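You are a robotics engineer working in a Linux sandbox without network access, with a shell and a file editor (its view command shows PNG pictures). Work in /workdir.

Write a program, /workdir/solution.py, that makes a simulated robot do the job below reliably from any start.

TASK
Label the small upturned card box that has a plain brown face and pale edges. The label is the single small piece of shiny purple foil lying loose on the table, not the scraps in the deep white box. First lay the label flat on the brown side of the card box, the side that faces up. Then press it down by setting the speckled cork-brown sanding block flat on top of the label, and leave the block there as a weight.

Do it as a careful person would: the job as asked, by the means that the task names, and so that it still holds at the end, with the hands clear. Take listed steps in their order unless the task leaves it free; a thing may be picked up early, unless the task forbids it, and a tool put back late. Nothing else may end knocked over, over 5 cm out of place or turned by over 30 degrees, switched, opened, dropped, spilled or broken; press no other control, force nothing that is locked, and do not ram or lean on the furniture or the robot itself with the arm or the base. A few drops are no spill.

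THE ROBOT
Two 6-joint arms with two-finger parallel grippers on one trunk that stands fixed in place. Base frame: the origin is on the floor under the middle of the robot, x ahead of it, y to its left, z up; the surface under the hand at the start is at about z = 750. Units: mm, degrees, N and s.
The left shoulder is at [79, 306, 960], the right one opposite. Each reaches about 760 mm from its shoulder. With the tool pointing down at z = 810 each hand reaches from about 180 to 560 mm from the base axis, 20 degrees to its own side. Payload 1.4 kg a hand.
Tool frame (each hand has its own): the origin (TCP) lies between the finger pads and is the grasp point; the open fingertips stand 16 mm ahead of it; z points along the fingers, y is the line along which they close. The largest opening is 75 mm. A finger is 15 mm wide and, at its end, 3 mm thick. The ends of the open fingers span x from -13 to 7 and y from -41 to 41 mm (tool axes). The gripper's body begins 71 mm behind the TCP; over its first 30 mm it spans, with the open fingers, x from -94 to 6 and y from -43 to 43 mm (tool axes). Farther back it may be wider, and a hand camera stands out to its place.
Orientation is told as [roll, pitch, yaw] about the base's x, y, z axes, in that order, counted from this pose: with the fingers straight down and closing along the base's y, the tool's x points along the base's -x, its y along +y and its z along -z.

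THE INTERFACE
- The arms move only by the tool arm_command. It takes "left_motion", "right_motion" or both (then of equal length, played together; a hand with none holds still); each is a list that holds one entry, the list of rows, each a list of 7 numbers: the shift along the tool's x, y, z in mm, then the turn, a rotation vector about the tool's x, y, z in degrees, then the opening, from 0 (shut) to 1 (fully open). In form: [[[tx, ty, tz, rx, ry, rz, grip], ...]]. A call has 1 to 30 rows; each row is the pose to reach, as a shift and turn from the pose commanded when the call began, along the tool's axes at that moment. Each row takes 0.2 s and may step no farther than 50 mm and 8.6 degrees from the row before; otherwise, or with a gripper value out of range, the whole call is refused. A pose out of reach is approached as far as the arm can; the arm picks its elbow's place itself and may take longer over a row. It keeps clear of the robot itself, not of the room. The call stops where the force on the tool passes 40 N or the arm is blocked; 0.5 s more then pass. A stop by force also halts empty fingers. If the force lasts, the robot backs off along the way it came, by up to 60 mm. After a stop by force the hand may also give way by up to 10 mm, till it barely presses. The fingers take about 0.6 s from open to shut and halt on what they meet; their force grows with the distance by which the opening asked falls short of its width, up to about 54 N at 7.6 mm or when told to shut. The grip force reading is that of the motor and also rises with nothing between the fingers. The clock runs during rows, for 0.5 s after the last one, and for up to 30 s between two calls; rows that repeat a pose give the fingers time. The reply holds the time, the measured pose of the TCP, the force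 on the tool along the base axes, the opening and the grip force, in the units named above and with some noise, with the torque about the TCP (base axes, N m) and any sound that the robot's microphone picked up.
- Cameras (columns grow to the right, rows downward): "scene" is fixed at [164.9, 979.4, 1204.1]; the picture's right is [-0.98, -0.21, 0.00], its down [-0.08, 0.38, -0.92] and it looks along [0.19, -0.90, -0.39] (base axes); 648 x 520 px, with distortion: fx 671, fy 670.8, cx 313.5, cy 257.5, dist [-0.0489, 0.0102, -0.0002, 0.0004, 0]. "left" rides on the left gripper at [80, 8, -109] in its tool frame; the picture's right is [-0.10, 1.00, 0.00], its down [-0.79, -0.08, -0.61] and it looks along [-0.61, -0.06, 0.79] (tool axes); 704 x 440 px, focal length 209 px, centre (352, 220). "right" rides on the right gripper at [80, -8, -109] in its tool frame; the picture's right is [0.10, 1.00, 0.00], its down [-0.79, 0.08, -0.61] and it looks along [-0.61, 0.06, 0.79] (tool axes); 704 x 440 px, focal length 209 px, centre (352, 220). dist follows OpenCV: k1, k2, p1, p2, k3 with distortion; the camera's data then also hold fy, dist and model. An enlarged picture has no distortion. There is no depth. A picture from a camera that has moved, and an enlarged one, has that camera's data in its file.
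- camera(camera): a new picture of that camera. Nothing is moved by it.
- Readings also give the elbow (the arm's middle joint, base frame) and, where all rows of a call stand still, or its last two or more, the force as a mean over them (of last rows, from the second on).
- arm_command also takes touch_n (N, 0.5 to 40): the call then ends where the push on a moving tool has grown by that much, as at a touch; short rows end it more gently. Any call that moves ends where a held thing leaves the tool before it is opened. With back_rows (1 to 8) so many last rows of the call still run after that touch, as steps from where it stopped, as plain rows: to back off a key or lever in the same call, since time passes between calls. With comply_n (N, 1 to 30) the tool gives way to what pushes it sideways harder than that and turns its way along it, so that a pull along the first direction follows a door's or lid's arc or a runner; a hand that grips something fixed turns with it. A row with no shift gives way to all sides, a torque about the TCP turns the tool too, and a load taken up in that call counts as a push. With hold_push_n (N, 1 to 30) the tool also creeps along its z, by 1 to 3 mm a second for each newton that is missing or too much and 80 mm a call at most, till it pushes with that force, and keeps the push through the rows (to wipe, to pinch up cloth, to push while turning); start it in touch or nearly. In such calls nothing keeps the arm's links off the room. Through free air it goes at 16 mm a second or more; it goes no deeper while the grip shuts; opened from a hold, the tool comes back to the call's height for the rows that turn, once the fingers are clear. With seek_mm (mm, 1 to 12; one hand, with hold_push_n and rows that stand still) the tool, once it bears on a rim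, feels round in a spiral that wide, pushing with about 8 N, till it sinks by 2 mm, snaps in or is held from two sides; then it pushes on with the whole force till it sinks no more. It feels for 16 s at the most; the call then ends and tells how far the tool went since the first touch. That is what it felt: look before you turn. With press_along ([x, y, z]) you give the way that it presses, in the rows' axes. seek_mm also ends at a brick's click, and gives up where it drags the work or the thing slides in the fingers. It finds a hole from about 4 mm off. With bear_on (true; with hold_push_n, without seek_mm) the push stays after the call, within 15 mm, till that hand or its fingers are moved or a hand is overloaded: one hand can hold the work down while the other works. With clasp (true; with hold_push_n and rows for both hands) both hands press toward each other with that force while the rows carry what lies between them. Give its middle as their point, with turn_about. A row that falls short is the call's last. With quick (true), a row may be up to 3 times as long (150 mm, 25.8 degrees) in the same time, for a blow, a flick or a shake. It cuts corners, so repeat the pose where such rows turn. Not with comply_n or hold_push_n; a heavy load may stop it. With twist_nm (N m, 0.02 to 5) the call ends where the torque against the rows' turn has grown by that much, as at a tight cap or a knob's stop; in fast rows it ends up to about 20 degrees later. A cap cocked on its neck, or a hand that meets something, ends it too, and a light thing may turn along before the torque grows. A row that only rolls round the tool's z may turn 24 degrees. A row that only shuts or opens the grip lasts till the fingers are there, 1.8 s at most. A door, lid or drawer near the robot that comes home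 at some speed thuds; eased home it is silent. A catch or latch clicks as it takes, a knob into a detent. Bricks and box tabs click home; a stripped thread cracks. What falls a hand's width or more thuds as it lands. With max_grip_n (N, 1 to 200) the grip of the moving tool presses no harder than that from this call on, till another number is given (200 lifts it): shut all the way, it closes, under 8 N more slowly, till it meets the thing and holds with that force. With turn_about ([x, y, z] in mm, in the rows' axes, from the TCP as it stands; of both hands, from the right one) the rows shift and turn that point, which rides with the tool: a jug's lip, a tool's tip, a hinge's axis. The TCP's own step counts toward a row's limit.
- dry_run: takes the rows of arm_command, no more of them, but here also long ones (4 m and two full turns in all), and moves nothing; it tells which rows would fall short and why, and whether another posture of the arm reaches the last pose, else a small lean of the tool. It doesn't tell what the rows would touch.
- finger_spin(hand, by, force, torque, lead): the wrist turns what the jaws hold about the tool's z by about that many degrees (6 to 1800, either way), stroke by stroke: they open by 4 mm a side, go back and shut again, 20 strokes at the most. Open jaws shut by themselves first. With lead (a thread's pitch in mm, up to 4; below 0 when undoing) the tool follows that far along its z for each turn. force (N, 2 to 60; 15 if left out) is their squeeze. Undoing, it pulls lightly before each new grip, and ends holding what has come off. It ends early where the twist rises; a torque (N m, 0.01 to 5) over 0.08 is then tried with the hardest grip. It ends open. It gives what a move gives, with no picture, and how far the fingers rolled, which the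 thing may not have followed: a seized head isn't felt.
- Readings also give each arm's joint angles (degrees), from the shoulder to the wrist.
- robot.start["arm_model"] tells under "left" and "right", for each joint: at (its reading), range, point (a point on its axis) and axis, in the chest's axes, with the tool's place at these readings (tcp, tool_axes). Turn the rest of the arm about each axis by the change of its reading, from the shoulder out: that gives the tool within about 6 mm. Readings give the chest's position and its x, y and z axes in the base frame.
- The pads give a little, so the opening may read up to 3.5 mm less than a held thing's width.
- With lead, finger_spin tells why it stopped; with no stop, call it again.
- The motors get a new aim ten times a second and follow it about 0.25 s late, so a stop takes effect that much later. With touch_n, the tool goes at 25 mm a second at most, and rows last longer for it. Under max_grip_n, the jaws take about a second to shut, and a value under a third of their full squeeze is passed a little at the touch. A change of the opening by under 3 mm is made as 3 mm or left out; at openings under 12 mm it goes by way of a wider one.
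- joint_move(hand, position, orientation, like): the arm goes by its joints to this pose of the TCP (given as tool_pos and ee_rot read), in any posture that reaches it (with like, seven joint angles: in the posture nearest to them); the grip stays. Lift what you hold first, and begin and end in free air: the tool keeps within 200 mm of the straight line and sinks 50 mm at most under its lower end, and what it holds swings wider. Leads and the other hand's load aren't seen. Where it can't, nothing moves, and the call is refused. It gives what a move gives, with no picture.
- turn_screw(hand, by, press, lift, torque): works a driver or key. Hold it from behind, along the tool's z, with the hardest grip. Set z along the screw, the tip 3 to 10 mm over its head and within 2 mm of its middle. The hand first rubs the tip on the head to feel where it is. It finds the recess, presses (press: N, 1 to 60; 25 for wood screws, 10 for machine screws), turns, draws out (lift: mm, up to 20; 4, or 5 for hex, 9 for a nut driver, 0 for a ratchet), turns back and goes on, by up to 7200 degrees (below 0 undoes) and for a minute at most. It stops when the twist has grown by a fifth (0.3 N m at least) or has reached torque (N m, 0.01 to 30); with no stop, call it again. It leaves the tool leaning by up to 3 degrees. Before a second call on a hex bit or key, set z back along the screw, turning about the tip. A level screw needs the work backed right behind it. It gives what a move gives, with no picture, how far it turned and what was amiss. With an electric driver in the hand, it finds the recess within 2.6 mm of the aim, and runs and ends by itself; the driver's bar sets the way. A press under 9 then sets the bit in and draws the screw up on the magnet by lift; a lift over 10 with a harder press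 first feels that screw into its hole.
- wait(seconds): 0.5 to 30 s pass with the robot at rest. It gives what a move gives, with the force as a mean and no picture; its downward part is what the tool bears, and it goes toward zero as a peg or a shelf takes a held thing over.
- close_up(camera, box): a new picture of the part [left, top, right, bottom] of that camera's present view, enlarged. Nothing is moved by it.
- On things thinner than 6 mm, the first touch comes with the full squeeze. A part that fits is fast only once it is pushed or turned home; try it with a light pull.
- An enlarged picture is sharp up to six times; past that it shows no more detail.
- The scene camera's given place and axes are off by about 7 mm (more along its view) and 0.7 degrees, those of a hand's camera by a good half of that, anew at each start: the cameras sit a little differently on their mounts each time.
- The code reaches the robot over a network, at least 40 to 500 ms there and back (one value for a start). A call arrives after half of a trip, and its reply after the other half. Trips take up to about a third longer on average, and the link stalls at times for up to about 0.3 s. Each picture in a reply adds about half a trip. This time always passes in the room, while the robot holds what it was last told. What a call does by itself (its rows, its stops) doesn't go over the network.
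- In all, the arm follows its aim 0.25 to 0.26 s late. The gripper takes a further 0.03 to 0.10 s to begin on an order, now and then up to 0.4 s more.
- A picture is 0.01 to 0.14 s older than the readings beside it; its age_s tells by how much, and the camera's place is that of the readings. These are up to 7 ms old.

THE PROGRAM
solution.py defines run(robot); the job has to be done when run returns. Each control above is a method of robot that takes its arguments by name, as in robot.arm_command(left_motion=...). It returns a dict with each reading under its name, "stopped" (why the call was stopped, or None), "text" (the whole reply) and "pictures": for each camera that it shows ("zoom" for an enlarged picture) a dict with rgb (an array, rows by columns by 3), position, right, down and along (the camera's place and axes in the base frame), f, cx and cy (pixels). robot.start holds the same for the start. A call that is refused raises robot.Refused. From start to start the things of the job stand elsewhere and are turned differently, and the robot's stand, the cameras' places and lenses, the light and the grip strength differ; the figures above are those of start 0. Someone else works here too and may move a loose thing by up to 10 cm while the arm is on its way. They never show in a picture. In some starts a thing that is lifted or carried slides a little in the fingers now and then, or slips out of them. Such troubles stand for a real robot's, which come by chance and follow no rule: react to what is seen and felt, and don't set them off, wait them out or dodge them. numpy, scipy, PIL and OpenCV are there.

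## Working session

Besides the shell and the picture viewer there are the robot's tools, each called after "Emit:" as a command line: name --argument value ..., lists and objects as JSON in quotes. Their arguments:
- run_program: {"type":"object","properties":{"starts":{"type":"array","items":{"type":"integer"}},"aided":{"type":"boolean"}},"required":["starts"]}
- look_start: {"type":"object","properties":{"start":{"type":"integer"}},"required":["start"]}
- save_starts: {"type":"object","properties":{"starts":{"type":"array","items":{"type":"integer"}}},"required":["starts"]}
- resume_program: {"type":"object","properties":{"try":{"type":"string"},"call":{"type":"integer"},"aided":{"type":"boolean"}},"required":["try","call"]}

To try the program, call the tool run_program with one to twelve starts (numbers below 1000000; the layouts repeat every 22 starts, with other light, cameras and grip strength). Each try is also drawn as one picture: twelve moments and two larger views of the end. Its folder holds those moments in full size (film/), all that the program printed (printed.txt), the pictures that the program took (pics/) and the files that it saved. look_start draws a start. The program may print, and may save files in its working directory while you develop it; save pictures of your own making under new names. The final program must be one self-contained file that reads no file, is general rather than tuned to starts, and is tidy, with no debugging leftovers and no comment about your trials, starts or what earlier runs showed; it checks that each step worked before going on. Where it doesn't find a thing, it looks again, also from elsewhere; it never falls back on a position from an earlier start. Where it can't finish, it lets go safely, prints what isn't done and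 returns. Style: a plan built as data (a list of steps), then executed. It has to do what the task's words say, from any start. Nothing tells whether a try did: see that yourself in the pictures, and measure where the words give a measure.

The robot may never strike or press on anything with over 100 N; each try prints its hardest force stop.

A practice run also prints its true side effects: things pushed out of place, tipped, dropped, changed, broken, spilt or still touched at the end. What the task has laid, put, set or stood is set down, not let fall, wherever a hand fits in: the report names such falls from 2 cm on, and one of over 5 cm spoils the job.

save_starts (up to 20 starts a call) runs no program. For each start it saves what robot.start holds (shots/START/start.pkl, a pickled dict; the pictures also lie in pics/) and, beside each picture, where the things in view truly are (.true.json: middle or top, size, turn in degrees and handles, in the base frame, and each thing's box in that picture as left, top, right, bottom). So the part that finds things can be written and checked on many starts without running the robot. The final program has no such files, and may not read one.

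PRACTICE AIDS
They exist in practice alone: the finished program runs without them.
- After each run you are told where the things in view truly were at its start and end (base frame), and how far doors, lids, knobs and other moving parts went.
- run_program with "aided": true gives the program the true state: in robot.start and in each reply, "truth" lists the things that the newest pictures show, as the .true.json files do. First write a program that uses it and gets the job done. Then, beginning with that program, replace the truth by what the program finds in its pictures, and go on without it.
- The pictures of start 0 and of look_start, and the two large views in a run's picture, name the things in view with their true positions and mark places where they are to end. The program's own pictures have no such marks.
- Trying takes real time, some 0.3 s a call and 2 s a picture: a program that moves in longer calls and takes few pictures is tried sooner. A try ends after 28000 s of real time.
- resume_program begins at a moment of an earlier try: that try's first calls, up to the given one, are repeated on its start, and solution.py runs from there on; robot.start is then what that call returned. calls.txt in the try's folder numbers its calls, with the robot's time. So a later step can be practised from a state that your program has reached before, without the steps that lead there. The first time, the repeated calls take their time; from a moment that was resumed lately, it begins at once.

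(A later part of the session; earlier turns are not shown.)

```bash
cd /workdir && cat src/a_head.py src/b_arm.py
```

```text
"""Label the upturned card box with the purple foil and weigh the label down with the sanding block.

The left hand does the job. The right hand only brings a thing nearer if the left cannot reach it.
Lengths are in mm and angles in degrees, in the base frame unless said otherwise.
"""
from collections import namedtuple

import cv2
import numpy as np
from scipy.spatial.transform import Rotation

Thing = namedtuple("Thing", "name length width height")
Place = namedtuple("Place", "xy yaw z")  # middle, direction of the long side, height of what it lies on
Hold = namedtuple("Hold", "offset turn below")  # a thing's place as seen from the fingertips that hold it

BOX = Thing("card box", 120.0, 92.0, 69.0)
BLOCK = Thing("sanding block", 110.0, 62.0, 30.0)
LABEL = Thing("label", 68.0, 48.0, 6.0)
PALE_EDGE = 2.0  # width of the rim round the box's brown face

TABLE_Z = 750.0
BOX_TOP = TABLE_Z + BOX.height
TRAVEL_Z = BOX_TOP + 45.0
WORK_AREA = np.array([[130.0, -420.0], [670.0, 660.0]])

OPEN = 75.0
TIP_AHEAD = 16.0  # from the TCP to the ends of the fingers


class Setback(Exception):
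    """A step did not have the effect that it should have had."""


# ---------------------------------------------------------------- geometry

def rotation(vector):
    return Rotation.from_rotvec(vector, degrees=True).as_matrix()


def rotation_vector(matrix):
    return Rotation.from_matrix(matrix).as_rotvec(degrees=True)


def spin(angle):
    return rotation([0.0, 0.0, angle])


def pointing_down(yaw, pitch=0.0, roll=0.0):
    """Tool axes. The camera looks along `yaw`; a pitch swings the fingers that way, a roll to the left of it."""
    return spin(yaw) @ rotation([roll, 0.0, 0.0]) @ rotation([0.0, -pitch, 0.0]) @ np.diag([-1.0, 1.0, -1.0])


def axes_of(picture):
    return Rotation.from_matrix(np.column_stack([picture[key] for key in ("right", "down", "along")])).as_matrix()


def direction(angle):
    return np.array([np.cos(np.radians(angle)), np.sin(np.radians(angle))])


def bearing(vector):
    return np.degrees(np.arctan2(vector[1], vector[0]))


def wrap(angle, period=360.0):
    return (angle + period / 2) % period - period / 2


def distance(a, b):
    return float(np.linalg.norm(np.subtract(a, b)))


def rectangle(place, length, width, height=0.0):
    """Corners of a level rectangle that lies `height` above a place."""
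    along, across = direction(place.yaw) * length / 2, direction(place.yaw + 90) * width / 2
    return np.array([[*(place.xy + i * along + j * across), place.z + height]
                     for i, j in ((1, 1), (-1, 1), (-1, -1), (1, -1))])


def cuboid(thing, place):
    return np.vstack([rectangle(place, thing.length, thing.width, h) for h in (thing.height, 0.0)])


def offset_in(place, xy):
    """Points as seen from a place: along and across its long side."""
    return (np.asarray(xy) - place.xy) @ spin(place.yaw)[:2, :2]


def moved(place, offset, turn=0.0):
    """The place that lies at this offset from another, in the other's own axes."""
    return Place(place.xy + spin(place.yaw)[:2, :2] @ offset, place.yaw + turn, place.z)


def held_place(hand, hold):
    return moved(hand, hold.offset, hold.turn)._replace(z=hand.z - hold.below)


def hand_place(place, hold, near_yaw):
    """Where the fingertips are when they hold a thing at this place; of the two yaws, the nearer one."""
    yaw = near_yaw + wrap(place.yaw - hold.turn - near_yaw, 180)
    return moved(Place(place.xy, yaw, place.z + hold.below), np.negative(hold.offset))


def above(place, height=0.0):
    return np.array([*place.xy, place.z + height])


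def hull(points):
    return points[cv2.convexHull(points.astype(np.float32), returnPoints=False)[:, 0]]


def beyond(polygon, points):
    """Signed distance of each point from each side of a convex polygon, positive outside."""
    sides = np.roll(polygon, -1, axis=0) - polygon
    normals = sides[:, ::-1] * [1, -1] / np.linalg.norm(sides, axis=1)[:, None]
    normals *= np.sign(((polygon - polygon.mean(axis=0)) * normals).sum(axis=1))[:, None]
    return points @ normals.T - (polygon * normals).sum(axis=1)


def gap(one, other):
    """Room between two convex polygons; negative where they overlap."""
    return max(beyond(one, other).min(axis=0).max(), beyond(other, one).min(axis=0).max())


# ---------------------------------------------------------------- arms

class Linkage:
    """Forward and inverse kinematics of one arm, up to the point between its fingertips."""

    MARGIN = np.array([3.0, 3.0, 18.0, 2.0, 3.0, 4.0])  # kept from each joint's ends

    def __init__(self, model, chest):
        self.used = [i for i, (low, high) in enumerate(model["range"]) if high > low]
        self.home = np.array(model["at"])[self.used]
        self.range = np.array(model["range"])[self.used]
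        self.points = np.array(model["point"])[self.used] + chest
        axes = np.array(model["axis"])[self.used]
        self.axes = axes / np.linalg.norm(axes, axis=1)[:, None]
        self.tool = Rotation.from_matrix(np.transpose(model["tool_axes"])).as_matrix()
        self.tip = np.array(model["tcp"]) + chest + TIP_AHEAD * self.tool[:, 2]
        self.foot = self.points[0, :2]

    def _chain(self, joints):
        turn, shift, axes, points = np.eye(3), np.zeros(3), [], []
        for axis, point, own in zip(self.axes, self.points, rotation(self.axes * (joints - self.home)[:, None])):
            axes.append(turn @ axis)
            points.append(turn @ point + shift)
            turn, shift = turn @ own, shift + turn @ (point - own @ point)
        return turn @ self.tip + shift, turn @ self.tool, np.array(axes), np.array(points)

    def pose(self, joints):
        return self._chain(joints)[:2]

    def heading(self, joints):
        """Bearing of the upright plane in which the arm bends."""
        return joints[0] * self.axes[0, 2]

    def solve(self, position, axes, seed):
        """Joint angles for a pose, or None if the arm has none."""
        joints = np.array(seed, float)
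        for _ in range(40):
            at, facing, joint_axes, points = self._chain(joints)
            error = np.r_[position - at, rotation_vector(axes @ facing.T)]
            if np.abs(error).max() < 1e-3:
                return wrap(joints)
            jacobian = np.vstack([np.radians(np.cross(joint_axes, at - points)).T, joint_axes.T])
            step = np.linalg.lstsq(jacobian, error, rcond=None)[0]
            joints += step * min(1.0, 25.0 / np.abs(step).max())
        return None

    def allows(self, joints):
        return joints is not None and bool(
            (joints > self.range[:, 0] + self.MARGIN).all() and (joints < self.range[:, 1] - self.MARGIN).all())


class Calibration:
    """How a hand and its camera truly lie against the readings, learnt from the hand's own pictures."""

    DRIFT = np.diag([0.3, 0.3, 1.2]) ** 2  # change of the bias from one picture to the next

    def __init__(self, picture, position, axes):
        self.bias = np.zeros(3)  # lean about the arm's heading, lean across it, height
        self.spread = np.diag([3.0, 3.5, 5.0]) ** 2
        self.twist, self.twist_spread = 0.0, 4.0 ** 2  # turn about the vertical
        self.sightings = {}
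        self.nominal_mount = axes.T @ (picture["position"] - position)
        self.mount_shifts = []
        self.camera_axes = axes.T @ axes_of(picture)

    @property
    def mount(self):
        return self.nominal_mount + (np.median(self.mount_shifts, axis=0) if self.mount_shifts else 0.0)

    @property
    def knows_lean(self):
        return max(self.spread[0, 0], self.spread[1, 1]) < 0.7 ** 2

    def error(self, heading, bias=None):
        """Shift, and turn about the fingertips, that lead from a read pose to the true one."""
        bias = self.bias if bias is None else bias
        return np.array([0.0, 0.0, bias[2]]), spin(self.twist) @ rotation(spin(heading) @ [bias[0], bias[1], 0.0])

    def learn_height(self, read_z, true_z):
        gain = self.spread[:, 2] / (self.spread[2, 2] + self.DRIFT[2, 2])
        self.bias = self.bias + gain * (true_z - read_z - self.bias[2])
        self.spread = self.spread - np.outer(gain, self.spread[2])
        self.bias[2] = true_z - read_z

    def learn_twist(self, thing, hand_xy, place):
        """A thing that stays put must seem to move against the hand; any angle between the two is the twist."""
        seen = spin(-self.twist)[:2, :2] @ (place.xy - hand_xy)
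        now = hand_xy, seen, place.yaw - self.twist
        before = self.sightings.setdefault(thing, now)
        moved, seemed = hand_xy - before[0], before[1] - seen
        span = np.linalg.norm(moved)
        if span < 50 and abs(np.linalg.norm(seemed) - span) < 8:
            return
        self.sightings[thing] = now
        if abs(np.linalg.norm(seemed) - span) < 5 + 0.04 * span and abs(wrap(now[2] - before[2], 180)) < 3:
            noise = np.degrees(4.0 / span) ** 2 + 1.0
            surprise = wrap(bearing(moved) - bearing(seemed) - self.twist)
            if surprise ** 2 < 9 * (self.twist_spread + noise):
                gain = self.twist_spread / (self.twist_spread + noise)
                self.twist += gain * surprise
                self.twist_spread *= 1 - gain


class Arm:
    """One arm with its fingers pointing down. Its poses are the calibrated ones of the point between the tips."""

    FAST, CARRY, SLOW, CREEP = 36.0, 22.0, 10.0, 5.0  # largest step of a row
    FRICTION = np.array([0.2, 0.7, 0.42, 0.32, 0.15, 0.32])  # how far a joint trails its aim
    SAG = np.array([0.0, -0.1, 0.1, -0.1, 0.0, -0.05])

    def __init__(self, robot, side):
        self.robot, self.side = robot, side
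        self.linkage = Linkage(robot.start["arm_model"][side], np.array(robot.start["chest position"]))
        self._take(robot.start)
        self.aim = self.joints.copy()
        self.opening, self.pitch, self.roll = OPEN, 0.0, 0.0
        self.load, self.hold = None, None
        self.white = None
        self.calibration = Calibration(robot.start["pictures"][side], *self.linkage.pose(self.joints))

    def _read(self, position, axes, coarse):
        fine = self.linkage.solve(position, axes, coarse)
        self.joints = coarse if fine is None else fine

    def _take(self, reply):
        axes = Rotation.from_euler("xyz", reply[f"{self.side}_ee_rot"], degrees=True).as_matrix() @ pointing_down(0)
        self._read(reply[f"{self.side}_tool_pos"] + TIP_AHEAD * axes[:, 2], axes,
                   np.array(reply[f"{self.side}_joint angles"])[self.linkage.used])
        self.width = reply[f"{self.side}_grip_width"]
        self.squeeze = reply[f"{self.side}_grasp_force"]

    def pose(self, joints=None, bias=None):
        joints = self.joints if joints is None else joints
        position, axes = self.linkage.pose(joints)
        shift, turn = self.calibration.error(self.linkage.heading(joints), bias)
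        return position + shift, turn @ axes

    @property
    def position(self):
        return self.pose()[0]

    @property
    def yaw(self):
        position, axes = self.pose()
        return self._unwound(position, bearing(axes[:, 1]) - 90)

    @property
    def place(self):
        return Place(self.position[:2], self.yaw, self.position[2])

    def heading(self, position):
        return bearing(position[:2] - self.linkage.foot)

    def _unwound(self, position, yaw):
        """The yaw as the wrist reaches it, counted on from the arm's heading."""
        return self.heading(position) + wrap(yaw - self.heading(position))

    def _solve(self, position, axes, seed):
        for _ in range(2):
            if seed is not None:
                shift, turn = self.calibration.error(self.linkage.heading(seed))
                seed = self.linkage.solve(position - shift, turn.T @ axes, seed)
        return seed

    def reaches(self, position, yaw, pitch=None):
        axes = pointing_down(yaw, self.pitch if pitch is None else pitch, self.roll)
        return self.linkage.allows(self._solve(np.array(position, float), axes, self.linkage.home))

    def within_reach(self, position, yaw):
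        """The position, drawn in toward the arm's foot as far as it has to be."""
        inward = np.r_[-direction(self.heading(np.array(position))), 0.0]
        for back in np.arange(0.0, 300.0, 10.0):
            if self.reaches(position + back * inward, yaw):
                return position + back * inward
        raise Setback(f"the {self.side} arm cannot get near {np.round(position)}")

    def _play(self, aims, openings):
        """Send joint aims as rows of tool poses."""
        for first in range(0, len(aims), 30):
            position, axes = self.linkage.pose(self.aim)
            rows = []
            for aim, opening in zip(aims[first:first + 30], openings[first:first + 30]):
                to, facing = self.linkage.pose(aim)
                shift = to - position - TIP_AHEAD * (facing - axes)[:, 2]
                rows.append(np.r_[axes.T @ shift, rotation_vector(axes.T @ facing), opening / OPEN].tolist())
            reply = self.robot.arm_command(**{f"{self.side}_motion": [rows]})
            self._take(reply)
            self.aim, self.opening = aim, opening
            if reply["stopped"]:
                self.aim = self.joints.copy()
                raise Setback(f"the {self.side} arm was stopped: {reply['stopped']}")

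    def move(self, position, yaw=None, pace=FAST, opening=None):
        """Go in a straight line, leading each joint by as much as its friction makes it trail."""
        goal, (start, axes), start_yaw = np.array(position, float), self.pose(), self.yaw
        turn = 0.0 if yaw is None else self._unwound(goal, yaw) - start_yaw
        lean = rotation_vector(axes @ pointing_down(start_yaw, self.pitch, self.roll).T)
        swing = abs(turn) + np.linalg.norm(lean)
        count = int(np.ceil(1.5 * max(distance(start, goal) / pace, swing / min(6.5, pace / 4), 1.0)))
        lead = np.clip(self.aim - self.joints - self.SAG, -1.6 * self.FRICTION, 1.6 * self.FRICTION)
        joints, anchor, aims = self.joints, self.joints, []
        for share in np.linspace(0, 1, count + 1)[1:]:
            share = share * share * (3 - 2 * share)
            facing = rotation((1 - share) * lean) @ pointing_down(start_yaw + share * turn, self.pitch, self.roll)
            joints = self._solve(start + share * (goal - start), facing, joints)
            if joints is None:
                raise Setback(f"the {self.side} arm cannot reach {np.round(goal)}")
            way = np.sign(joints - anchor) * (np.abs(joints - anchor) > 0.06)
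            lead = np.where(way != 0, way * np.maximum(self.FRICTION, way * lead * (count < 5)), lead)
            anchor = np.where(way != 0, joints, anchor)
            aims.append(joints + self.SAG + lead)
        openings = np.linspace(self.opening, self.opening if opening is None else opening, count + 1)
        self._play(aims + aims[-1:], [*openings[1:], openings[-1]])

    def rise(self):
        """Go up to where the hand and its load pass over the box."""
        here = self.place
        if here.z < TRAVEL_Z - 6:
            self.move(self.within_reach([*here.xy, TRAVEL_Z], here.yaw), pace=self.CARRY)

    def travel(self, position, yaw, pitch=None):
        """Rise, then go as near as the arm can to a position at the height of travel or over it."""
        self.rise()
        self.pitch = self.pitch if pitch is None else pitch
        goal = self.within_reach([*position[:2], max(position[2], TRAVEL_Z)], yaw)
        self.move(goal, yaw, self.FAST if self.load is None else self.CARRY)

    def settle(self, position, yaw, pace=SLOW):
        """Move, then correct if the readings are well off."""
        self.move(position, yaw, pace)
        for _ in range(2):
            if distance(self.position, position) > 4:
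                self.move(position, yaw, self.SLOW)

    def touch_down(self, hand, press, search=10.0):
        """Sink until the tips stay `press` mm above their aim; tell whether that came near the expected height."""
        for depth in np.arange(press, press + search, 2.5):
            self.move(above(hand, -depth), hand.yaw, self.CREEP)
            if self.position[2] - (hand.z - depth) > press:
                return self.position[2] < hand.z + search
        return False

    def ease(self):
        """Take the push off what the tool bears on, and stay."""
        lead = np.clip(self.aim - self.joints - self.SAG, -self.FRICTION, self.FRICTION)
        self._play([self.joints + self.SAG + lead], [self.opening])

    def grip(self, *openings):
        """Take the fingers through these openings, one after the other."""
        self._play([self.aim] * (len(openings) + 1), [*openings, openings[-1]])

    def let_go(self, *openings):
        self.grip(*openings)
        self.load, self.hold = None, None

    def look(self):
        """A picture of the hand's camera, whose place also tells where the arm has come to rest."""
        picture = self.robot.camera(camera=self.side)["pictures"][self.side]
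        axes = axes_of(picture) @ self.calibration.camera_axes.T
        self._read(picture["position"] - axes @ self.calibration.nominal_mount, axes, self.joints)
        return View(self, picture)
```

```bash
cd /workdir && cat src/c_vision.py
```

```text
# ---------------------------------------------------------------- seeing

def grown(mask, radius):
    disc = cv2.getStructuringElement(cv2.MORPH_ELLIPSE, (2 * radius + 1, 2 * radius + 1))
    return cv2.dilate(mask.astype(np.uint8), disc) > 0


def shrunk(mask, radius):
    return ~grown(~mask, radius)


def table_grid(cell):
    """Points all over the work area, as rows along x and columns along y."""
    return np.stack(np.meshgrid(*(np.arange(*span, cell) for span in WORK_AREA.T), indexing="ij"), axis=-1)


class View:
    """A picture of a hand's camera, sorted into colours, with the geometry to measure in it."""

    FINGERTIP = (6.5, 1.9, -0.5)  # the corner that the camera sees: tool x, y beyond the opening, z

    def __init__(self, arm, picture):
        self.arm, self.joints = arm, arm.joints
        self.focal, self.centre = picture["f"], np.array([picture["cx"], picture["cy"]])
        self.shape = picture["rgb"].shape[:2]
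        rgb = cv2.GaussianBlur(picture["rgb"].astype(np.float32), (0, 0), 0.8) + 2
        rgb /= self._white(rgb)
        red, green, blue = np.log(rgb).transpose(2, 0, 1)
        self.brightness = rgb.max(axis=2)
        self.purple = (red - green > 0.3) & (blue - green > 0.3) & (self.brightness > 0.1)
        self.brown = ((red - blue > 0.45) & (red - green > 0.19) & (red - green < 0.52) & (green - blue > 0.12)
                      & (green - blue < 0.75) & (self.brightness > 0.3))
        self.pale = (np.abs(red - blue) < 0.45) & (self.brightness > 0.38) & ~self.purple
        self.cloth = self.pale & (np.abs(red - blue) < 0.22) & (np.abs(red - green) < 0.12)
        self.dark = (self.brightness <= 0.38) & (np.abs(red - blue) < 0.45) & ~self.purple
        self.grain = np.abs(cv2.GaussianBlur(red, (0, 0), 0.8) - cv2.GaussianBlur(red, (0, 0), 2.5))
        self.hidden = self.dark.copy()
        if arm.load is None and arm.width > OPEN - 2:
            self._learn_mount()

    def hide_load(self):
        """Leave out of account the part of the picture that the held thing covers."""
        covered = self.region(cuboid(self.arm.load, held_place(self.arm.place, self.arm.hold)))
        self.hidden |= grown(covered, 8)

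    def _white(self, rgb):
        """Colour of the tablecloth, against which all other colours are judged."""
        samples = self.sample(rgb, table_grid(10.0), TABLE_Z).reshape(-1, 3)
        samples = samples[samples.min(axis=1) > 25]
        tint = np.log(samples[:, :2] / samples[:, 1:])
        samples = samples[(np.abs(tint - [-0.04, 0.0]) < 0.15).all(axis=1)]
        if len(samples) > 60:
            self.arm.white = np.median(samples[samples[:, 1] > 0.65 * np.percentile(samples[:, 1], 95)], axis=0)
        return np.percentile(rgb, 85, axis=(0, 1)) if self.arm.white is None else self.arm.white

    def camera(self, bias=None):
        position, axes = self.arm.pose(self.joints, bias)
        return position + axes @ self.arm.calibration.mount, axes @ self.arm.calibration.camera_axes

    def project(self, points, bias=None):
        origin, axes = self.camera(bias)
        local = (np.asarray(points) - origin) @ axes
        return self.centre + self.focal * local[..., :2] / np.maximum(local[..., 2:], 1.0)

    def on_level(self, pixels, z):
        """Where the lines of sight through these pixels meet a level plane."""
        origin, axes = self.camera()
        rays = np.c_[(pixels - self.centre) / self.focal, np.ones(len(pixels))] @ axes.T
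        return origin[:2] + rays[:, :2] * (z - origin[2]) / np.minimum(rays[:, 2:], -1e-3)

    def sample(self, image, grid, z):
        """The image as a map from above, of a level plane; 0 where the picture does not show it."""
        pixels = self.project(np.dstack([grid, np.full(grid.shape[:2], z)])).astype(np.float32)
        return cv2.remap(image.astype(np.float32), np.clip(pixels, -9, 9999), None, cv2.INTER_LINEAR)

    def region(self, points):
        """Mask of what a convex body with these corners covers."""
        mask = np.zeros(self.shape, np.uint8)
        cv2.fillConvexPoly(mask, np.int32(np.round(np.clip(hull(self.project(points)), -9999, 9999))), 1)
        return mask > 0

    def _learn_mount(self):
        """Find how the camera sits on the hand from where it sees the two fingertips."""
        calibration, equations, values = self.arm.calibration, [], []
        right, down, along = calibration.camera_axes.T
        for side in (-1, 1):
            x, outward, z = self.FINGERTIP
            tip = np.array([x, side * (self.arm.width / 2 + outward), z]) - calibration.nominal_mount
            pixel = self._fingertip(self.centre + self.focal * np.array([tip @ right, tip @ down]) / (tip @ along))
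            if pixel is None:
                return
            for axis, slope in zip((right, down), (pixel - self.centre) / self.focal):
                equations.append(axis - slope * along)
                values.append(equations[-1] @ tip)
        shift = np.linalg.lstsq(np.array(equations), np.array(values), rcond=None)[0]
        if np.linalg.norm(shift) < 15 and np.abs(np.array(equations) @ shift - values).max() < 0.8:
            calibration.mount_shifts.append(shift)

    def _fingertip(self, near, reach=26, zoom=4):
        """The point of the dark finger that rises into a window round `near`, if it stands out clearly."""
        left, top = np.int32(near) - reach
        window = np.s_[top:top + 2 * reach, left:left + 2 * reach]
        light = cv2.resize(np.where(self.purple, 1.0, self.brightness)[window], None, fx=zoom, fy=zoom,
                           interpolation=cv2.INTER_CUBIC)
        level = 0.5 * (np.percentile(light[-8 * zoom:], 8) + np.percentile(light, 60))
        labels = cv2.connectedComponents((light < level).astype(np.uint8), connectivity=4)[1]
        rising = labels[-1][labels[-1] > 0]
        if level < 0.3 or not len(rising):
            return None
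        rows, columns = np.nonzero(labels == np.bincount(rising).argmax())
        end, neck = columns[rows < rows.min() + 2 * zoom], columns[rows < rows.min() + 9 * zoom]
        if not 2 * zoom < rows.min() < (2 * reach - 10) * zoom or np.ptp(end) > 8 * zoom or np.ptp(neck) > 17 * zoom:
            return None
        return np.array([left, top]) + (np.array([end.mean(), rows.min() - 0.5]) + 0.5) / zoom - 0.5


def outline_points(thing, place):
    """Corners of the part of a thing that shows as one brown patch."""
    if thing is BOX:
        return rectangle(place, BOX.length - 2 * PALE_EDGE, BOX.width - 2 * PALE_EDGE, BOX.height)
    return cuboid(thing, place)


def likely_places(view, thing, patch, z, count=4, cell=4.0):
    """Places where a map from above shows a patch of the size of the thing's top."""
    grid = table_grid(cell)
    seen = view.sample(np.where(view.hidden, 0.0, np.where(patch, 1.0, -1.0)), grid, z + thing.height)
    span = np.arange(-88.0, 89.0, cell)
    around = np.stack(np.meshgrid(span, span, indexing="ij"), axis=-1)
    yaws, scores = np.arange(0.0, 180.0, 7.5), []
    for yaw in yaws:
        out = (np.abs(offset_in(Place(0.0, yaw, z), around)) - [thing.length / 2, thing.width / 2]).max(axis=-1)
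        inside, ring = out < -2, (out > 2) & (out < 14)
        kernel = inside / inside.sum() - 0.7 * ring / ring.sum()
        scores.append(cv2.filter2D(seen, -1, kernel, borderType=cv2.BORDER_CONSTANT))
    best, best_yaw = np.max(scores, axis=0), yaws[np.argmax(scores, axis=0)]
    for _ in range(count):
        index = np.unravel_index(best.argmax(), best.shape)
        if best[index] < 0.5:
            return
        yield Place(grid[index], best_yaw[index], z)
        best[np.linalg.norm(grid - grid[index], axis=-1) < 45] = 0


Fit = namedtuple("Fit", "place bias spread support doubt")


def fit_outline(view, thing, patch, edge, guess):
    """Fit the thing's outline, and with it the hand's bias, to the edge of the patch found at `guess`.

    `support` is the share of the outline that lies on that edge, `doubt` the share in plain view that does not.
    """
    calibration = view.arm.calibration
    labels = cv2.connectedComponents(patch.astype(np.uint8), connectivity=4)[1]
    covered = np.bincount(labels[view.region(outline_points(thing, guess)) & patch], minlength=1)
    if covered.max() < 150:
        return None
    patch = np.isin(labels, np.flatnonzero(covered > 0.15 * covered.max()))
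    contours = cv2.findContours(patch.astype(np.uint8), cv2.RETR_EXTERNAL, cv2.CHAIN_APPROX_NONE)[0]
    points = np.vstack(contours)[:, 0]
    points = points[edge[points[:, 1], points[:, 0]]].astype(float)
    origin, axes = view.camera()
    per_mm = view.focal / max(40.0, ([*guess.xy, guess.z + thing.height] - origin) @ axes[:, 2])

    def outline(state):
        return hull(view.project(outline_points(thing, Place(state[:2], state[2], guess.z)), state[3:]))

    def misfit(state, chosen):
        return beyond(outline(state), chosen).max(axis=1) + 0.45

    start = np.r_[guess.xy, guess.yaw, calibration.bias]
    prior = np.diag([30.0 ** -2, 30.0 ** -2, 20.0 ** -2, 0, 0, 0])
    prior[3:, 3:] = np.linalg.inv(calibration.spread + calibration.DRIFT)
    state, noise = start.copy(), 0.35 if thing is BOX else 1.2
    for gate in (14, 11, 8, 6, 4, 3, 2, 1.5, 1.5):
        gate = max(gate * per_mm, 2.0)
        chosen = points[np.abs(misfit(state, points)) < gate]
        if len(chosen) < 30:
            return None
        errors = misfit(state, chosen)
        slopes = np.column_stack([(misfit(state + 0.01 * unit, chosen) - errors) / 0.01 for unit in np.eye(6)])
        weights = 16 / (len(chosen) * max(noise, gate / 6) ** 2) / (1 + (3 * errors / gate) ** 2)
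        information = slopes.T @ (weights[:, None] * slopes) + prior
        state = state - np.linalg.solve(information, slopes.T @ (weights * errors) + prior @ (state - start))

    place, corners = Place(state[:2], state[2], guess.z), outline(state)
    if np.abs(corners).max() > 3000:
        return None
    rim = np.vstack([np.linspace(a, b, int(distance(a, b) / 2) + 2)
                     for a, b in zip(corners, np.roll(corners, -1, axis=0))])
    on_edge = np.linalg.norm(rim[:, None] - chosen, axis=-1).min(axis=1) < 2 + noise + 0.5 * per_mm
    pixels = np.clip(np.int32(np.round(rim)), 0, np.subtract(view.shape[::-1], 1))
    in_view = ~blind_spots(view)[pixels[:, 1], pixels[:, 0]]
    inside = np.zeros(view.shape, np.uint8)
    cv2.fillConvexPoly(inside, np.int32(corners), 1)
    inside = shrunk(inside > 0, 3) & ~grown(view.hidden | view.purple, 3)
    unfilled = 1 - patch[inside].mean() if inside.any() else 1.0
    return Fit(place, state[3:], np.linalg.inv(information)[3:, 3:], on_edge.mean(),
               max((in_view & ~on_edge).mean(), unfilled))


def blind_spots(view):
    """Where an outline cannot be judged: beside what is hidden or purple, and at the picture's border."""
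    blind = grown(view.hidden | view.purple, 3)
    blind[:3] = blind[-3:] = blind[:, :3] = blind[:, -3:] = True
    return blind


def fit_solid(view, thing, z, expected=None):
    """The best fit of the box or the block, or None. Where it is expected, a smaller part of its outline will do."""
    patch = grown(shrunk(view.brown & ~view.hidden, 1), 1)
    edge = grown(view.pale, 3) & ~blind_spots(view)
    fit = expected and fit_outline(view, thing, patch, edge, expected)
    if fit and fit.support > 0.3 and fit.doubt < 0.25 * fit.support:
        return fit
    fits = [fit_outline(view, thing, patch, edge, guess) for guess in likely_places(view, thing, patch, z)]
    fits = [fit for fit in fits if fit and fit.support > 0.6 and fit.doubt < 0.25]
    return max(fits, key=lambda fit: fit.support - fit.doubt, default=None)


def find_solid(view, thing, expected=None):
    """The place of the box or the block on the table, or None. The hand's calibration learns from it."""
    fit = fit_solid(view, thing, TABLE_Z, expected)
    if fit is None:
        return None
    calibration, hand_xy = view.arm.calibration, view.arm.pose(view.joints)[0][:2]
    calibration.bias, calibration.spread = fit.bias, fit.spread
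    twist = calibration.twist
    if fit.support > 0.6:
        calibration.learn_twist(thing, hand_xy, fit.place)
    twist = calibration.twist - twist
    return Place(hand_xy + spin(twist)[:2, :2] @ (fit.place.xy - hand_xy), fit.place.yaw + twist, fit.place.z)


Sheet = namedtuple("Sheet", "place length width outline")


def purple_patches(view):
    """Outlines of the purple patches that lie by themselves; scraps among other foils are passed over."""
    purple = view.purple & ~view.hidden
    count, labels = cv2.connectedComponents(grown(purple, 3).astype(np.uint8))
    for index in np.flatnonzero(np.bincount(labels[purple], minlength=count) >= 40):
        patch = (labels == index) & purple
        ring = grown(patch, 9) & ~grown(patch, 4) & ~view.hidden
        if ring.any() and (view.pale | view.brown)[ring].mean() > 0.8:
            yield hull(np.argwhere(patch)[:, ::-1]).astype(float)


def sheet_on(view, pixels, z):
    """The sheet that has this outline in the picture, if it lies at the height z."""
    outline = view.on_level(pixels, z + LABEL.height)
    middle, sides, yaw = cv2.minAreaRect(outline.astype(np.float32))
    place = Place(np.array(middle), yaw + (90 if sides[1] > sides[0] else 0), z)
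    return Sheet(place, max(sides), min(sides), outline)


def lies_on(box, xy, margin=0.0):
    return bool((np.abs(offset_in(box, xy)) < [BOX.length / 2 - margin, BOX.width / 2 - margin]).all())


def find_label(view, box):
    """The purple sheet on the box or on the table, or None."""
    sheets = []
    for pixels in purple_patches(view):
        sheet = sheet_on(view, pixels, BOX_TOP)
        if box is None or not lies_on(box, sheet.place.xy):
            sheet = sheet_on(view, pixels, TABLE_Z)
        if 20 < sheet.length < 1.5 * LABEL.length and (np.clip(sheet.place.xy, *WORK_AREA) == sheet.place.xy).all():
            sheets.append(sheet)
    return max(sheets, key=lambda sheet: sheet.length * sheet.width, default=None)


def label_hold(view):
    """How the label lies between the fingertips, or None if it is not there."""
    arm = view.arm
    hand = arm.place
    near = view.region(cuboid(LABEL._replace(length=120.0, width=120.0), moved(hand, (0.0, 0.0), 90.0)))
    pixels = np.argwhere(view.purple & near)[:, ::-1]
    if len(pixels) < 200:
        return None
    extent = offset_in(hand, sheet_on(view, hull(pixels).astype(float), hand.z).outline)
    low, high = extent.min(axis=0), extent.max(axis=0)
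    if (low > 3).any() or (high < -3).any() or (high - low).max() < 0.6 * LABEL.length:
        return None
    return arm.hold._replace(offset=(low + high) / 2)


def block_hold(view):
    """How the block lies in the fingers, or None if they are empty."""
    arm = view.arm
    if abs(arm.width - (BLOCK.width - 2)) > 5:
        return None
    expected = held_place(arm.place, arm.hold)
    fit = fit_solid(view, BLOCK, expected.z, expected)
    if fit is None or distance(fit.place.xy, expected.xy) > 30:
        return arm.hold
    return arm.hold._replace(offset=np.array([offset_in(arm.place, fit.place.xy)[0], 0.0]))
```

```bash
cd /workdir && cat src/d_job.py
```

```text
# ---------------------------------------------------------------- handling

Grasp = namedtuple("Grasp", "hold hover spread closing opening press half_width measure")

GRASPS = {
    # The fingertips press on the foil and pinch up a low ridge; opening them on the box draws it flat again.
    LABEL: Grasp(Hold((0.0, 0.0), 90.0, 1.0), hover=20.0, spread=22.0, closing=(17.0, 12.0, 8.0, 4.0, 0.0),
                 opening=(7.0, 14.0, 21.0, 28.0, 36.0), press=5.0, half_width=52.0, measure=label_hold),
    BLOCK: Grasp(Hold((4.0, 0.0), 0.0, 10.0), hover=34.0, spread=OPEN, closing=(68.0, 62.0, 50.0),
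                 opening=(OPEN,), press=7.0, half_width=74.0, measure=block_hold),
}
Way = namedtuple("Way", "cost yaw pitch")

PITCHES = np.arange(0.0, 25.0, 3.0)
EASY_PITCH = 12.0
HAND_MIDDLE, HAND_LENGTH = 37.0, 105.0  # the hand at the height of the box, ahead of tips that are on the table
PARKING = {"left": (260.0, 340.0, 975.0), "right": (260.0, -330.0, 975.0)}
VANTAGE_POINTS = {"left": [(330.0, 230.0), (310.0, 420.0), (300.0, 60.0), (410.0, 300.0), (230.0, 250.0)],
                  "right": [(320.0, -80.0), (330.0, -240.0), (230.0, -120.0)]}
VANTAGE_Z = 950.0


class Job:
    """The two arms, what is known of the three things, and the moves that the steps are made of."""

    def __init__(self, robot):
        self.left, self.right = Arm(robot, "left"), Arm(robot, "right")
        self.places = {}
        self.origins = []  # places from which things were taken
        self.views = []
        self.parked = set()
        for arm in (self.right, self.left):
            self.note(View(arm, robot.start["pictures"][arm.side]))

    # looking

    def note(self, view):
        """Take in what a picture shows; tell the places of the things in it that are not held."""
        arm, seen = view.arm, {}
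        if arm.load is not None:
            self.check_load(view)
            view.hide_load()
        for thing in (BOX, BLOCK):
            if thing is not arm.load:
                seen[thing] = find_solid(view, thing, self.places.get(thing))
        if arm.load is not LABEL:
            sheet = find_label(view, seen[BOX] or self.places.get(BOX))
            seen[LABEL] = sheet and sheet.place
        seen = {thing: place for thing, place in seen.items() if place}
        self.places.update(seen)
        self.views = [*self.views[-3:], view]
        return seen

    def check_load(self, view):
        arm, thing = view.arm, view.arm.load
        hold = GRASPS[thing].measure(view)
        if hold is None:
            arm.let_go(OPEN)
            raise Setback(f"the {thing.name} is not in the hand")
        arm.hold = hold

    def look(self, arm):
        return self.note(arm.look())

    def use(self, arm):
        """Get the other hand out of the way."""
        self.park(self.right if arm is self.left else self.left)
        self.parked.discard(arm)
        return arm

    def park(self, arm):
        if arm not in self.parked:
            x, y, z = PARKING[arm.side]
            arm.travel([*arm.position[:2], z], arm.yaw)
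            arm.travel([x, y, z], 0.0, None if arm.load else 0.0)
            self.parked.add(arm)

    def locate(self, thing):
        """The thing's last known place; if there is none, both hands search the table."""
        for arm in (self.left, self.right):
            for xy in VANTAGE_POINTS[arm.side]:
                if thing in self.places:
                    break
                self.use(arm).travel([*xy, VANTAGE_Z], arm.heading(np.array(xy)), None if arm.load else 0.0)
                self.look(arm)
        if thing not in self.places:
            raise Setback(f"the {thing.name} is nowhere to be seen")
        return self.places[thing]

    def inspect(self, arm, thing, yaw=None):
        """Measure a thing's place from right above it, or from beside it if the block in the hand is in the way."""
        for _ in range(3):
            place = self.locate(thing)
            stand = Place(place.xy, arm.heading(place.xy) if yaw is None else yaw, place.z + thing.height)
            sides = (-110.0, 110.0) if arm.load is BLOCK else (0.0,)
            stand = min((moved(stand, (25.0, side)) for side in sides), key=lambda stand: stand.xy.sum())
            self.use(arm).travel(above(stand, 70.0), stand.yaw, None if arm.load else 0.0)
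            seen = self.look(arm).get(thing)
            if seen is None:
                del self.places[thing]
            elif distance(seen.xy, place.xy) < 45:
                return seen
        raise Setback(f"the {thing.name} is not where it seemed to be")

    # reaching

    def way_to(self, arm, thing, place, hold, pitches=PITCHES):
        """The yaw and pitch that suit the hand best for a thing at a place, or None if it cannot get there."""
        grasp, heading, box, ways = GRASPS[thing], arm.heading(place.xy), self.places.get(BOX), []
        first = hand_place(place, hold, heading).yaw
        for yaw in (first, first + 180):
            hand = hand_place(place, hold, yaw)
            body = rectangle(moved(hand, (HAND_MIDDLE, 0.0)), HAND_LENGTH, 2 * grasp.half_width)
            if box and place.z < BOX_TOP and gap(body[:, :2], rectangle(box, BOX.length, BOX.width)[:, :2]) < 0:
                continue
            for pitch in pitches:
                if all(arm.reaches(above(hand, height), yaw, pitch) for height in (grasp.hover, -10.0)):
                    ways.append(Way(pitch + abs(wrap(yaw - heading + 15)) / 100, yaw, pitch))
                    break
        return min(ways, default=None)

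    def way_to_pick(self, arm, thing):
        return self.way_to(arm, thing, self.places[thing], GRASPS[thing].hold)

    def hover_over(self, arm, thing):
        """Bring the open hand to rest just over a thing, by sight; tell where the thing lies."""
        grasp, place = GRASPS[thing], self.inspect(arm, thing)
        way = self.way_to_pick(arm, thing)
        if way is None:
            raise Setback(f"the {arm.side} hand cannot get at the {thing.name}")
        hand = hand_place(place, grasp.hold, way.yaw)
        arm.travel(above(hand), hand.yaw, way.pitch)
        for _ in range(4):
            arm.settle(above(hand, grasp.hover), hand.yaw, arm.CARRY)
            seen = self.look(arm).get(thing)
            if seen is None or distance(seen.xy, place.xy) > 25 or abs(wrap(seen.yaw - place.yaw, 180)) > 20:
                raise Setback(f"the {thing.name} has gone from under the hand")
            hand = hand_place(seen, grasp.hold, hand.yaw)
            if distance(hand.xy, arm.position[:2]) < 4.5 and abs(wrap(hand.yaw - arm.yaw)) < 4:
                return seen
        raise Setback(f"the hand does not come to rest over the {thing.name}")

    def pick(self, arm, thing):
        """Take a thing from where it lies, lift it and see that it is held."""
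        grasp, place = GRASPS[thing], self.hover_over(arm, thing)
        hand = hand_place(place, grasp.hold, arm.yaw)
        if thing is LABEL:
            arm.grip(grasp.spread)
            if not arm.touch_down(hand, grasp.press):
                raise Setback("the fingertips did not come to bear on the label")
            arm.calibration.learn_height(arm.linkage.pose(arm.joints)[0][2], hand.z)
        else:
            arm.move(above(hand), hand.yaw, arm.CREEP)
            if arm.position[2] > hand.z + 6:
                raise Setback(f"the fingers met something beside the {thing.name}")
        arm.grip(*grasp.closing)
        arm.load, arm.hold = thing, grasp.hold._replace(below=arm.position[2] - place.z)
        self.origins.append(self.places.pop(thing))
        arm.move(above(arm.place, 20.0), pace=arm.CREEP)
        arm.rise()
        self.look(arm)

    def way_to_put(self, arm, place):
        way = self.way_to(arm, arm.load, place, arm.hold, [arm.pitch])
        if way is None:
            raise Setback(f"the {arm.side} hand cannot bring the {arm.load.name} to {np.round(place.xy)}")
        return way

    def put(self, arm, place, yaw):
        """Lower the held thing until it rests at a place, let go and lift the hand away."""
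        thing, hand = arm.load, hand_place(place, arm.hold, yaw)
        if distance(arm.position[:2], hand.xy) > 60:
            arm.travel(above(hand), hand.yaw)
        arm.settle(above(hand, 22.0), hand.yaw)
        self.check_load(arm.look())
        hand = hand_place(place, arm.hold, yaw)
        if not arm.touch_down(hand, GRASPS[thing].press):
            raise Setback(f"the {thing.name} did not come to rest at the height of its place")
        if thing is BLOCK:
            arm.ease()
        arm.let_go(*GRASPS[thing].opening)
        self.places[thing] = place
        arm.move(above(arm.place, thing.height + 8), pace=arm.CREEP)
        arm.rise()
        arm.grip(OPEN)

    def free_place(self, arm, reachers):
        """A place for the held thing on bare cloth, well on the table, that these arms reach."""
        thing, cell = arm.load, 5.0
        grid = table_grid(cell)
        bare = np.any([view.sample(view.cloth & ~view.hidden, grid, TABLE_Z) > 0.5 for view in self.views], axis=0)
        room = cell * cv2.distanceTransform(grown(shrunk(grown(bare, 1), 2), 1).astype(np.uint8), cv2.DIST_L2, 5)
        known = np.array([place.xy for place in (*self.origins, *self.places.values())])
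        on_table = (grid[..., 0] > known[:, 0].min()) & (grid[..., 1] > known[:, 1].min()) \
            & (grid[..., 1] < known[:, 1].max() + 1)
        far = np.max([np.linalg.norm(grid - other.linkage.foot, axis=-1) for other in reachers], axis=0)
        merit = np.where(on_table & (room > thing.length / 2 + 10),
                         np.minimum(room, 90.0) - 0.5 * np.maximum(far - 440, 0), -np.inf)
        for _ in range(12):
            index = np.unravel_index(merit.argmax(), merit.shape)
            if merit[index] == -np.inf:
                break
            yaw = np.mean([other.heading(grid[index]) for other in reachers])
            place = Place(grid[index], yaw + arm.hold.turn, TABLE_Z)
            if self.way_to(arm, thing, place, arm.hold, [arm.pitch]) and all(
                    self.way_to(other, thing, place, GRASPS[thing].hold, [0.0, EASY_PITCH])
                    for other in reachers if other is not arm):
                return place
            merit[np.linalg.norm(grid - grid[index], axis=-1) < 20] = -np.inf
        raise Setback(f"there is no free place on the table for the {thing.name}")

    def put_aside(self, arm, reachers):
        """Set what a hand holds on the table."""
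        if arm.load is not None:
            self.use(arm).rise()
            self.look(arm)
            place = self.free_place(arm, reachers)
            self.put(arm, place, self.way_to_put(arm, place).yaw)

    def recover(self):
        """After a setback: lift the hands and see what they still hold."""
        for arm in (self.left, self.right):
            try:
                arm.rise()
                if arm.load is not None:
                    self.check_load(arm.look())
                elif arm.opening < OPEN:
                    arm.grip(OPEN)
            except (Setback, arm.robot.Refused) as trouble:
                print(f"recovering: {trouble}")

    # what has been achieved

    def is_at_hand(self, thing):
        """Whether both hands are free and the left one is well placed to take the thing."""
        if thing not in self.places or self.left.load or self.right.load:
            return False
        left, right = (self.way_to_pick(arm, thing) for arm in (self.left, self.right))
        return bool(left) and left.pitch <= max(EASY_PITCH, right.pitch if right else np.inf)

    def label_is_laid(self):
        label, box = self.places.get(LABEL), self.places.get(BOX)
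        return bool(label and box and label.z == BOX_TOP and lies_on(box, label.xy, margin=28.0))

    def block_is_set(self):
        block = self.places.get(BLOCK)
        return bool(self.label_is_laid() and block and block.z >= BOX_TOP)


# ---------------------------------------------------------------- the steps

def find_box(job):
    job.inspect(job.left, BOX)


def bring_near(job, thing):
    """If a thing lies too far off for the left hand, the right one sets it down between the two."""
    job.put_aside(job.left, [job.left])
    if job.right.load is None:
        job.locate(thing)
        if job.is_at_hand(thing):
            return
        job.pick(job.right, thing)
    job.put_aside(job.right, [job.left, job.right])
    job.inspect(job.right, thing)


def pick_up(job, thing):
    job.pick(job.left, thing)


def lay_label(job):
    arm = job.left
    yaw = job.way_to_put(arm, job.locate(BOX)._replace(z=BOX_TOP)).yaw
    box = job.inspect(arm, BOX, yaw)
    job.put(arm, box._replace(z=BOX_TOP), yaw)
    job.inspect(arm, LABEL, yaw)


def weigh_down(job):
    arm = job.left
    yaw = job.way_to_put(arm, job.places[LABEL]).yaw
    job.inspect(arm, BOX, yaw)
    if not job.label_is_laid():
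        raise Setback("the label no longer lies on the box")
    job.put(arm, job.places[LABEL], yaw)
    arm.look()


def clear_hands(job):
    job.park(job.left)
    job.park(job.right)


Step = namedtuple("Step", "name action arguments achieved")

PLAN = [
    Step("find the card box", find_box, (), lambda job: BOX in job.places),
    Step("bring the label within reach", bring_near, (LABEL,), lambda job: job.is_at_hand(LABEL)),
    Step("pick up the label", pick_up, (LABEL,), lambda job: job.left.load is LABEL),
    Step("lay the label on the box", lay_label, (), Job.label_is_laid),
    Step("bring the block within reach", bring_near, (BLOCK,),
         lambda job: job.label_is_laid() and job.is_at_hand(BLOCK)),
    Step("pick up the block", pick_up, (BLOCK,), lambda job: job.label_is_laid() and job.left.load is BLOCK),
    Step("set the block on the label", weigh_down, (), Job.block_is_set),
    Step("take the hands clear", clear_hands, (), lambda job: job.block_is_set() and len(job.parked) == 2),
]
MOST_SETBACKS = 5


def run(robot):
    job, index, setbacks = Job(robot), 0, 0
    while index < len(PLAN):
        step = PLAN[index]
        try:
            step.action(job, *step.arguments)
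            if not step.achieved(job):
                raise Setback("the check afterwards failed")
            index += 1
        except (Setback, robot.Refused) as trouble:
            print(f"{step.name}: {trouble}")
            job.recover()
            index = max((i + 1 for i, step in enumerate(PLAN) if step.achieved(job)), default=0)
            setbacks += 1
            if setbacks > MOST_SETBACKS:
                print("Not done:", "; ".join(step.name for step in PLAN[index:]))
                return
    print("Done: the label lies on the box, under the sanding block.")
```

```bash
cd /workdir && cat tools/dev.py; echo -----; cat tools/x4.py; echo -----; cat tools/x5.py; echo ----; cat tools/v.py; echo ----; cat tools/sum.sh; echo ---; cat tools/ed.py; cat tools/mont.py; ls runs/017_start4 runs/017_start4/* | head -60
```

```text
# ================= DEV WRAPPER =================
import pickle, time, traceback
np.set_printoptions(precision=1, suppress=True, linewidth=220, sign=' ')
_L = open('dev.txt', 'w'); _LOG = []; _VIEWS = []; _S = dict(truth={}, t=0, n=0)
def _p(*a):
    print('%3d %5.1f' % (_S['n'], _S['t']), *a, file=_L, flush=True)
def _truth(o):
    for t in o.get('truth') or []:
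        if t['name'] == 'offcut of foil' and t['centre'][2] > 900 and t['centre'][0] > 380 and t['centre'][1] < -100: continue
        for k, th in (('offcut of foil', LABEL), ('upturned card box', BOX), ('sanding block', BLOCK)):
            if t['name'] == k: _S['truth'][th] = t
def _tr(th):
    t = _S['truth'].get(th)
    if not t: return ''
    if th is LABEL:
        c = t.get('own_corners') or t.get('corners') or []
        return 'foil%s z%s open%s' % (t['centre'], [round(q[2]) for q in c], t.get('lies_open'))
    return '%s%s y%s ft%s' % (th.name[:4], t['centre'], t.get('yaw'), t.get('foot_top_z'))
class _Robot:
    def __init__(s, r): s.r = r; s.start = r.start; s.Refused = r.Refused; _truth(r.start); _LOG.append(dict(r.start))
    def __getattr__(s, n):
        def f(**k):
            o = getattr(s.r, n)(**k); _S['n'] += 1; _S['t'] = o.get('t', _S['t']); _truth(o); _S['last'] = o
            _LOG.append({**o, 'call': (n, k)}); return o
        return f
def _wrap(cls, name, after):
    f = getattr(cls, name) if not isinstance(cls, dict) else cls[name]
    def g(*a, **k):
        r = f(*a, **k); after(r, *a, **k); return r
    if isinstance(cls, dict): cls[name] = g
    else: setattr(cls, name, g)
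def _F(a): return np.array(_S['last'][a.side + '_ft_force'])
_wrap(Arm, 'move', lambda r, a, p, yaw=None, pace=36, opening=None: _p(a.side[0], 'move', np.array(p, float), 'y%.0f p%.0f v%d' % (a.yaw, a.pitch, pace), 'err', a.position - p, 'dy%.1f' % (0 if yaw is None else wrap(a.yaw - yaw)), 'F', _F(a), 'w%.1f' % a.width, _tr(a.load) if a.load else ''))
_wrap(Arm, 'grip', lambda r, a, *o: _p(a.side[0], 'grip', o[-1], 'w', a.width, 'f', a.squeeze, a.position, _tr(LABEL), _tr(BLOCK)))
_wrap(Calibration, 'learn_height', lambda r, c, a, b: _p('   learn_height', c.bias))
_fo = fit_outline
def _note(r, job, view):
    a = view.arm; c = a.calibration; s = ''
    for th, pl in r.items():
        t = _S['truth'].get(th)
        s += ' %s' % th.name[:4] + (str(np.r_[pl.xy - t['centre'][:2], wrap(pl.yaw - t.get('yaw', 28) - (90 if th is BOX else 0), 180)]) if t else '@' + str(np.r_[pl.xy, pl.yaw])) + ('^' if pl.z > 760 else '')
    _p(a.side[0], 'LOOK', s, '| b', c.bias, 'sd', np.sqrt(np.diag(c.spread)), 'tw%.1f' % c.twist, 'm', c.mount - c.nominal_mount, len(c.mount_shifts), ('hold %s %.1f' % (np.array(a.hold.offset), a.hold.below)) if a.hold else '')
_wrap(Job, 'note', _note)
_vi = View.__init__
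def _vinit(v, arm, pic):
    import copy
    c = arm.calibration
    _VIEWS.append(dict(n=_S['n'], side=arm.side, pic=pic, joints=arm.joints.copy(), width=arm.width, pitch=arm.pitch, load=arm.load and arm.load.name, hold=arm.hold and tuple(arm.hold), white=arm.white,
                       cal={k: copy.deepcopy(x) for k, x in c.__dict__.items() if k != 'sightings'}, truth={k.name: x for k, x in _S['truth'].items()},
                       places={k.name: tuple(x) for k, x in _S['job'].places.items()} if 'job' in _S else {}))
    _vi(v, arm, pic)
View.__init__ = _vinit
_ji = Job.__init__
def _jinit(j, r):
    _ji(j, r); _S['job'] = j
Job.__init__ = _jinit
def _step(s):
    def act(job, *a):
        _p('=====', s.name)
        try: s.action(job, *a)
        except Exception as e:
            _p('!!!!!', repr(e)); raise
    return s._replace(action=act)
PLAN[:] = [_step(s) for s in PLAN]
_run = run
def run(robot):
    try: _run(_Robot(robot))
    except Exception: traceback.print_exc(); _p(traceback.format_exc())
    finally:
        _p('END', _tr(LABEL), _tr(BOX), _tr(BLOCK))
        pickle.dump(dict(start={k: v for k, v in _LOG[0].items()}, views=_VIEWS, log=[{k: v for k, v in o.items() if k != 'pictures'} for o in _LOG]), open('dev.pkl', 'wb'))
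-----
LAY={0:(425,447),1:(336,166),2:(433,331),3:(443,364),4:(363,238),5:(261,242),6:(331,193),7:(301,296),8:(437,332),9:(356,365),10:(387,345),11:(323,273),12:(264,207),13:(259,253),14:(335,264),15:(423,387),16:(416,275),17:(328,301),18:(379,444),19:(401,424),20:(306,496),21:(429,419)}
def _layout():
    return min(LAY, key=lambda k: distance(LAY[k], _S['truth'][BOX]['centre'][:2]))
def _shape():
    t=_S['truth'][LABEL]; c=np.array(t['own_corners'])
    return 'L%.0f/%.0f W%.0f/%.0f z%s c%s o%.2f' % (distance(c[0,:2],c[3,:2]),distance(c[1,:2],c[2,:2]),distance(c[0,:2],c[1,:2]),distance(c[2,:2],c[3,:2]),[int(q) for q in c[:,2]-(750 if c[:,2].mean()<800 else 819)],[int(q) for q in t['centre']],t['lies_open'])
def _zoom(job): job.left.robot.close_up(camera='left', box=[352-90,195-60,352+90,195+60])
-----
def _run(robot):
    job = Job(robot); arm = job.left; V = VARIANTS[_layout()]; _p('##### variant', V); job.inspect(arm, BOX)
    g = Arm.grip
    def grip(a, *o):
        if len(o) > 2:
            _p('#### F', _F(a)[2], _shape())
            for k in range(0, len(o), 2):
                g(a, *o[k:k + 2]); _p('#### w%.1f' % a.width, 'F', _F(a)[2], _shape())
            _zoom(job)
        else: g(a, *o)
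    Arm.grip = grip
    s = V['s']
    for u, v in V['spots']:
        GRASPS[LABEL] = GRASPS[LABEL]._replace(hold=Hold((v, -u), 90.0, 1.0), press=V.get('p', 3.0), spread=s,
            closing=tuple(np.linspace(s, 0, 5)[1:]), opening=(6.0, 12.0, 18.0, 24.0, 30.0, 36.0))
        _p('#### SPOT', u, v)
        try:
            job.pick(arm, LABEL); GRASPS[LABEL] = GRASPS[LABEL]._replace(press=5.0); lay_label(job)
            _p('##### laid', _shape()); break
        except Setback as e: _p('#####!!!!!', e, _shape()); job.recover()
    else: return
    for st in PLAN[4:7]: st.action(job, *st.arguments)
    _p('##### weighed', _shape())
----
CL=(18.0,14.4,10.8,7.2,3.7,0.4)
VARIANTS={0:dict(c='A',side=1,close=CL,w=24.0),13:dict(c='D',side=-1,close=CL,w=24.0),18:dict(c='C',side=-1,close=CL,w=24.0),9:dict(c='B',side=1)}
----
for d in "$@"; do echo "--- $d"; grep -E "####|Trace|Error" $d/dev.txt | sed -E 's/^ *[0-9]+ +[0-9.]+ #+//' ; done
---
def sub(f,a,b):
    f='/workdir/src/'+{'a':'a_head','b':'b_arm','c':'c_vision','d':'d_job'}[f]+'.py'
    s=open(f).read(); assert s.count(a)==1,(f,a,s.count(a)); open(f,'w').write(s.replace(a,b))
def between(f,a,b,new):
    f='/workdir/src/'+{'a':'a_head','b':'b_arm','c':'c_vision','d':'d_job'}[f]+'.py'
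    s=open(f).read(); assert s.count(a)==1,(f,a,s.count(a)); i=s.index(a); j=len(s) if b is None else s.index(b,i+1); open(f,'w').write(s[:i]+new+s[j:])
import sys, cv2, numpy as np, glob, os
def mont(files,out,cols=2,w=704):
    ims=[]
    for f in files:
        im=cv2.imread(f); h=int(w*440/704)
        s=min(w/im.shape[1],h/im.shape[0]); im=cv2.resize(im,None,fx=s,fy=s,interpolation=cv2.INTER_AREA if s<1 else cv2.INTER_CUBIC)
        c=np.zeros((h,w,3),np.uint8); c[:min(h,im.shape[0]),:min(w,im.shape[1])]=im[:h,:w]
        p=f.split('/'); cv2.putText(c,(p[1][:3]+' ' if p[0]=='runs' else '')+os.path.basename(f)[:-4],(5,18),0,0.55,(0,255,255),1,cv2.LINE_AA); ims.append(c)
    while len(ims)%cols: ims.append(ims[0]*0)
    cv2.imwrite(out,np.vstack([np.hstack(ims[i:i+cols]) for i in range(0,len(ims),cols)]))
if __name__=='__main__':
    mont(sys.argv[4:],sys.argv[1],int(sys.argv[2]),int(sys.argv[3]))
runs/017_start4/calls.txt
runs/017_start4/dev.pkl
runs/017_start4/dev.txt
runs/017_start4/film.png
runs/017_start4/printed.txt
runs/017_start4/solution.py

runs/017_start4:
calls.txt
dev.pkl
dev.txt
film
film.png
pics
printed.txt
solution.py

runs/017_start4/film:
00_0s.png
01_12s.png
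02_23s.png
03_39s.png
04_52s.png
05_64s.png
06_76s.png
07_88s.png
08_101s.png
09_114s.png
10_129s.png
11_143s.png

runs/017_start4/pics:
000_left.json
000_left.png
000_right.json
000_right.png
000_scene.json
000_scene.png
005_left.json
005_left.png
008_left.json
008_left.png
012_left.json
012_left.png
018_zoom.json
018_zoom.png
022_left.json
022_left.png
026_left.json
026_left.png
028_left.json
028_left.png
033_left.json
033_left.png
040_zoom.json
040_zoom.png
044_left.json
044_left.png
047_left.json
047_left.png
```

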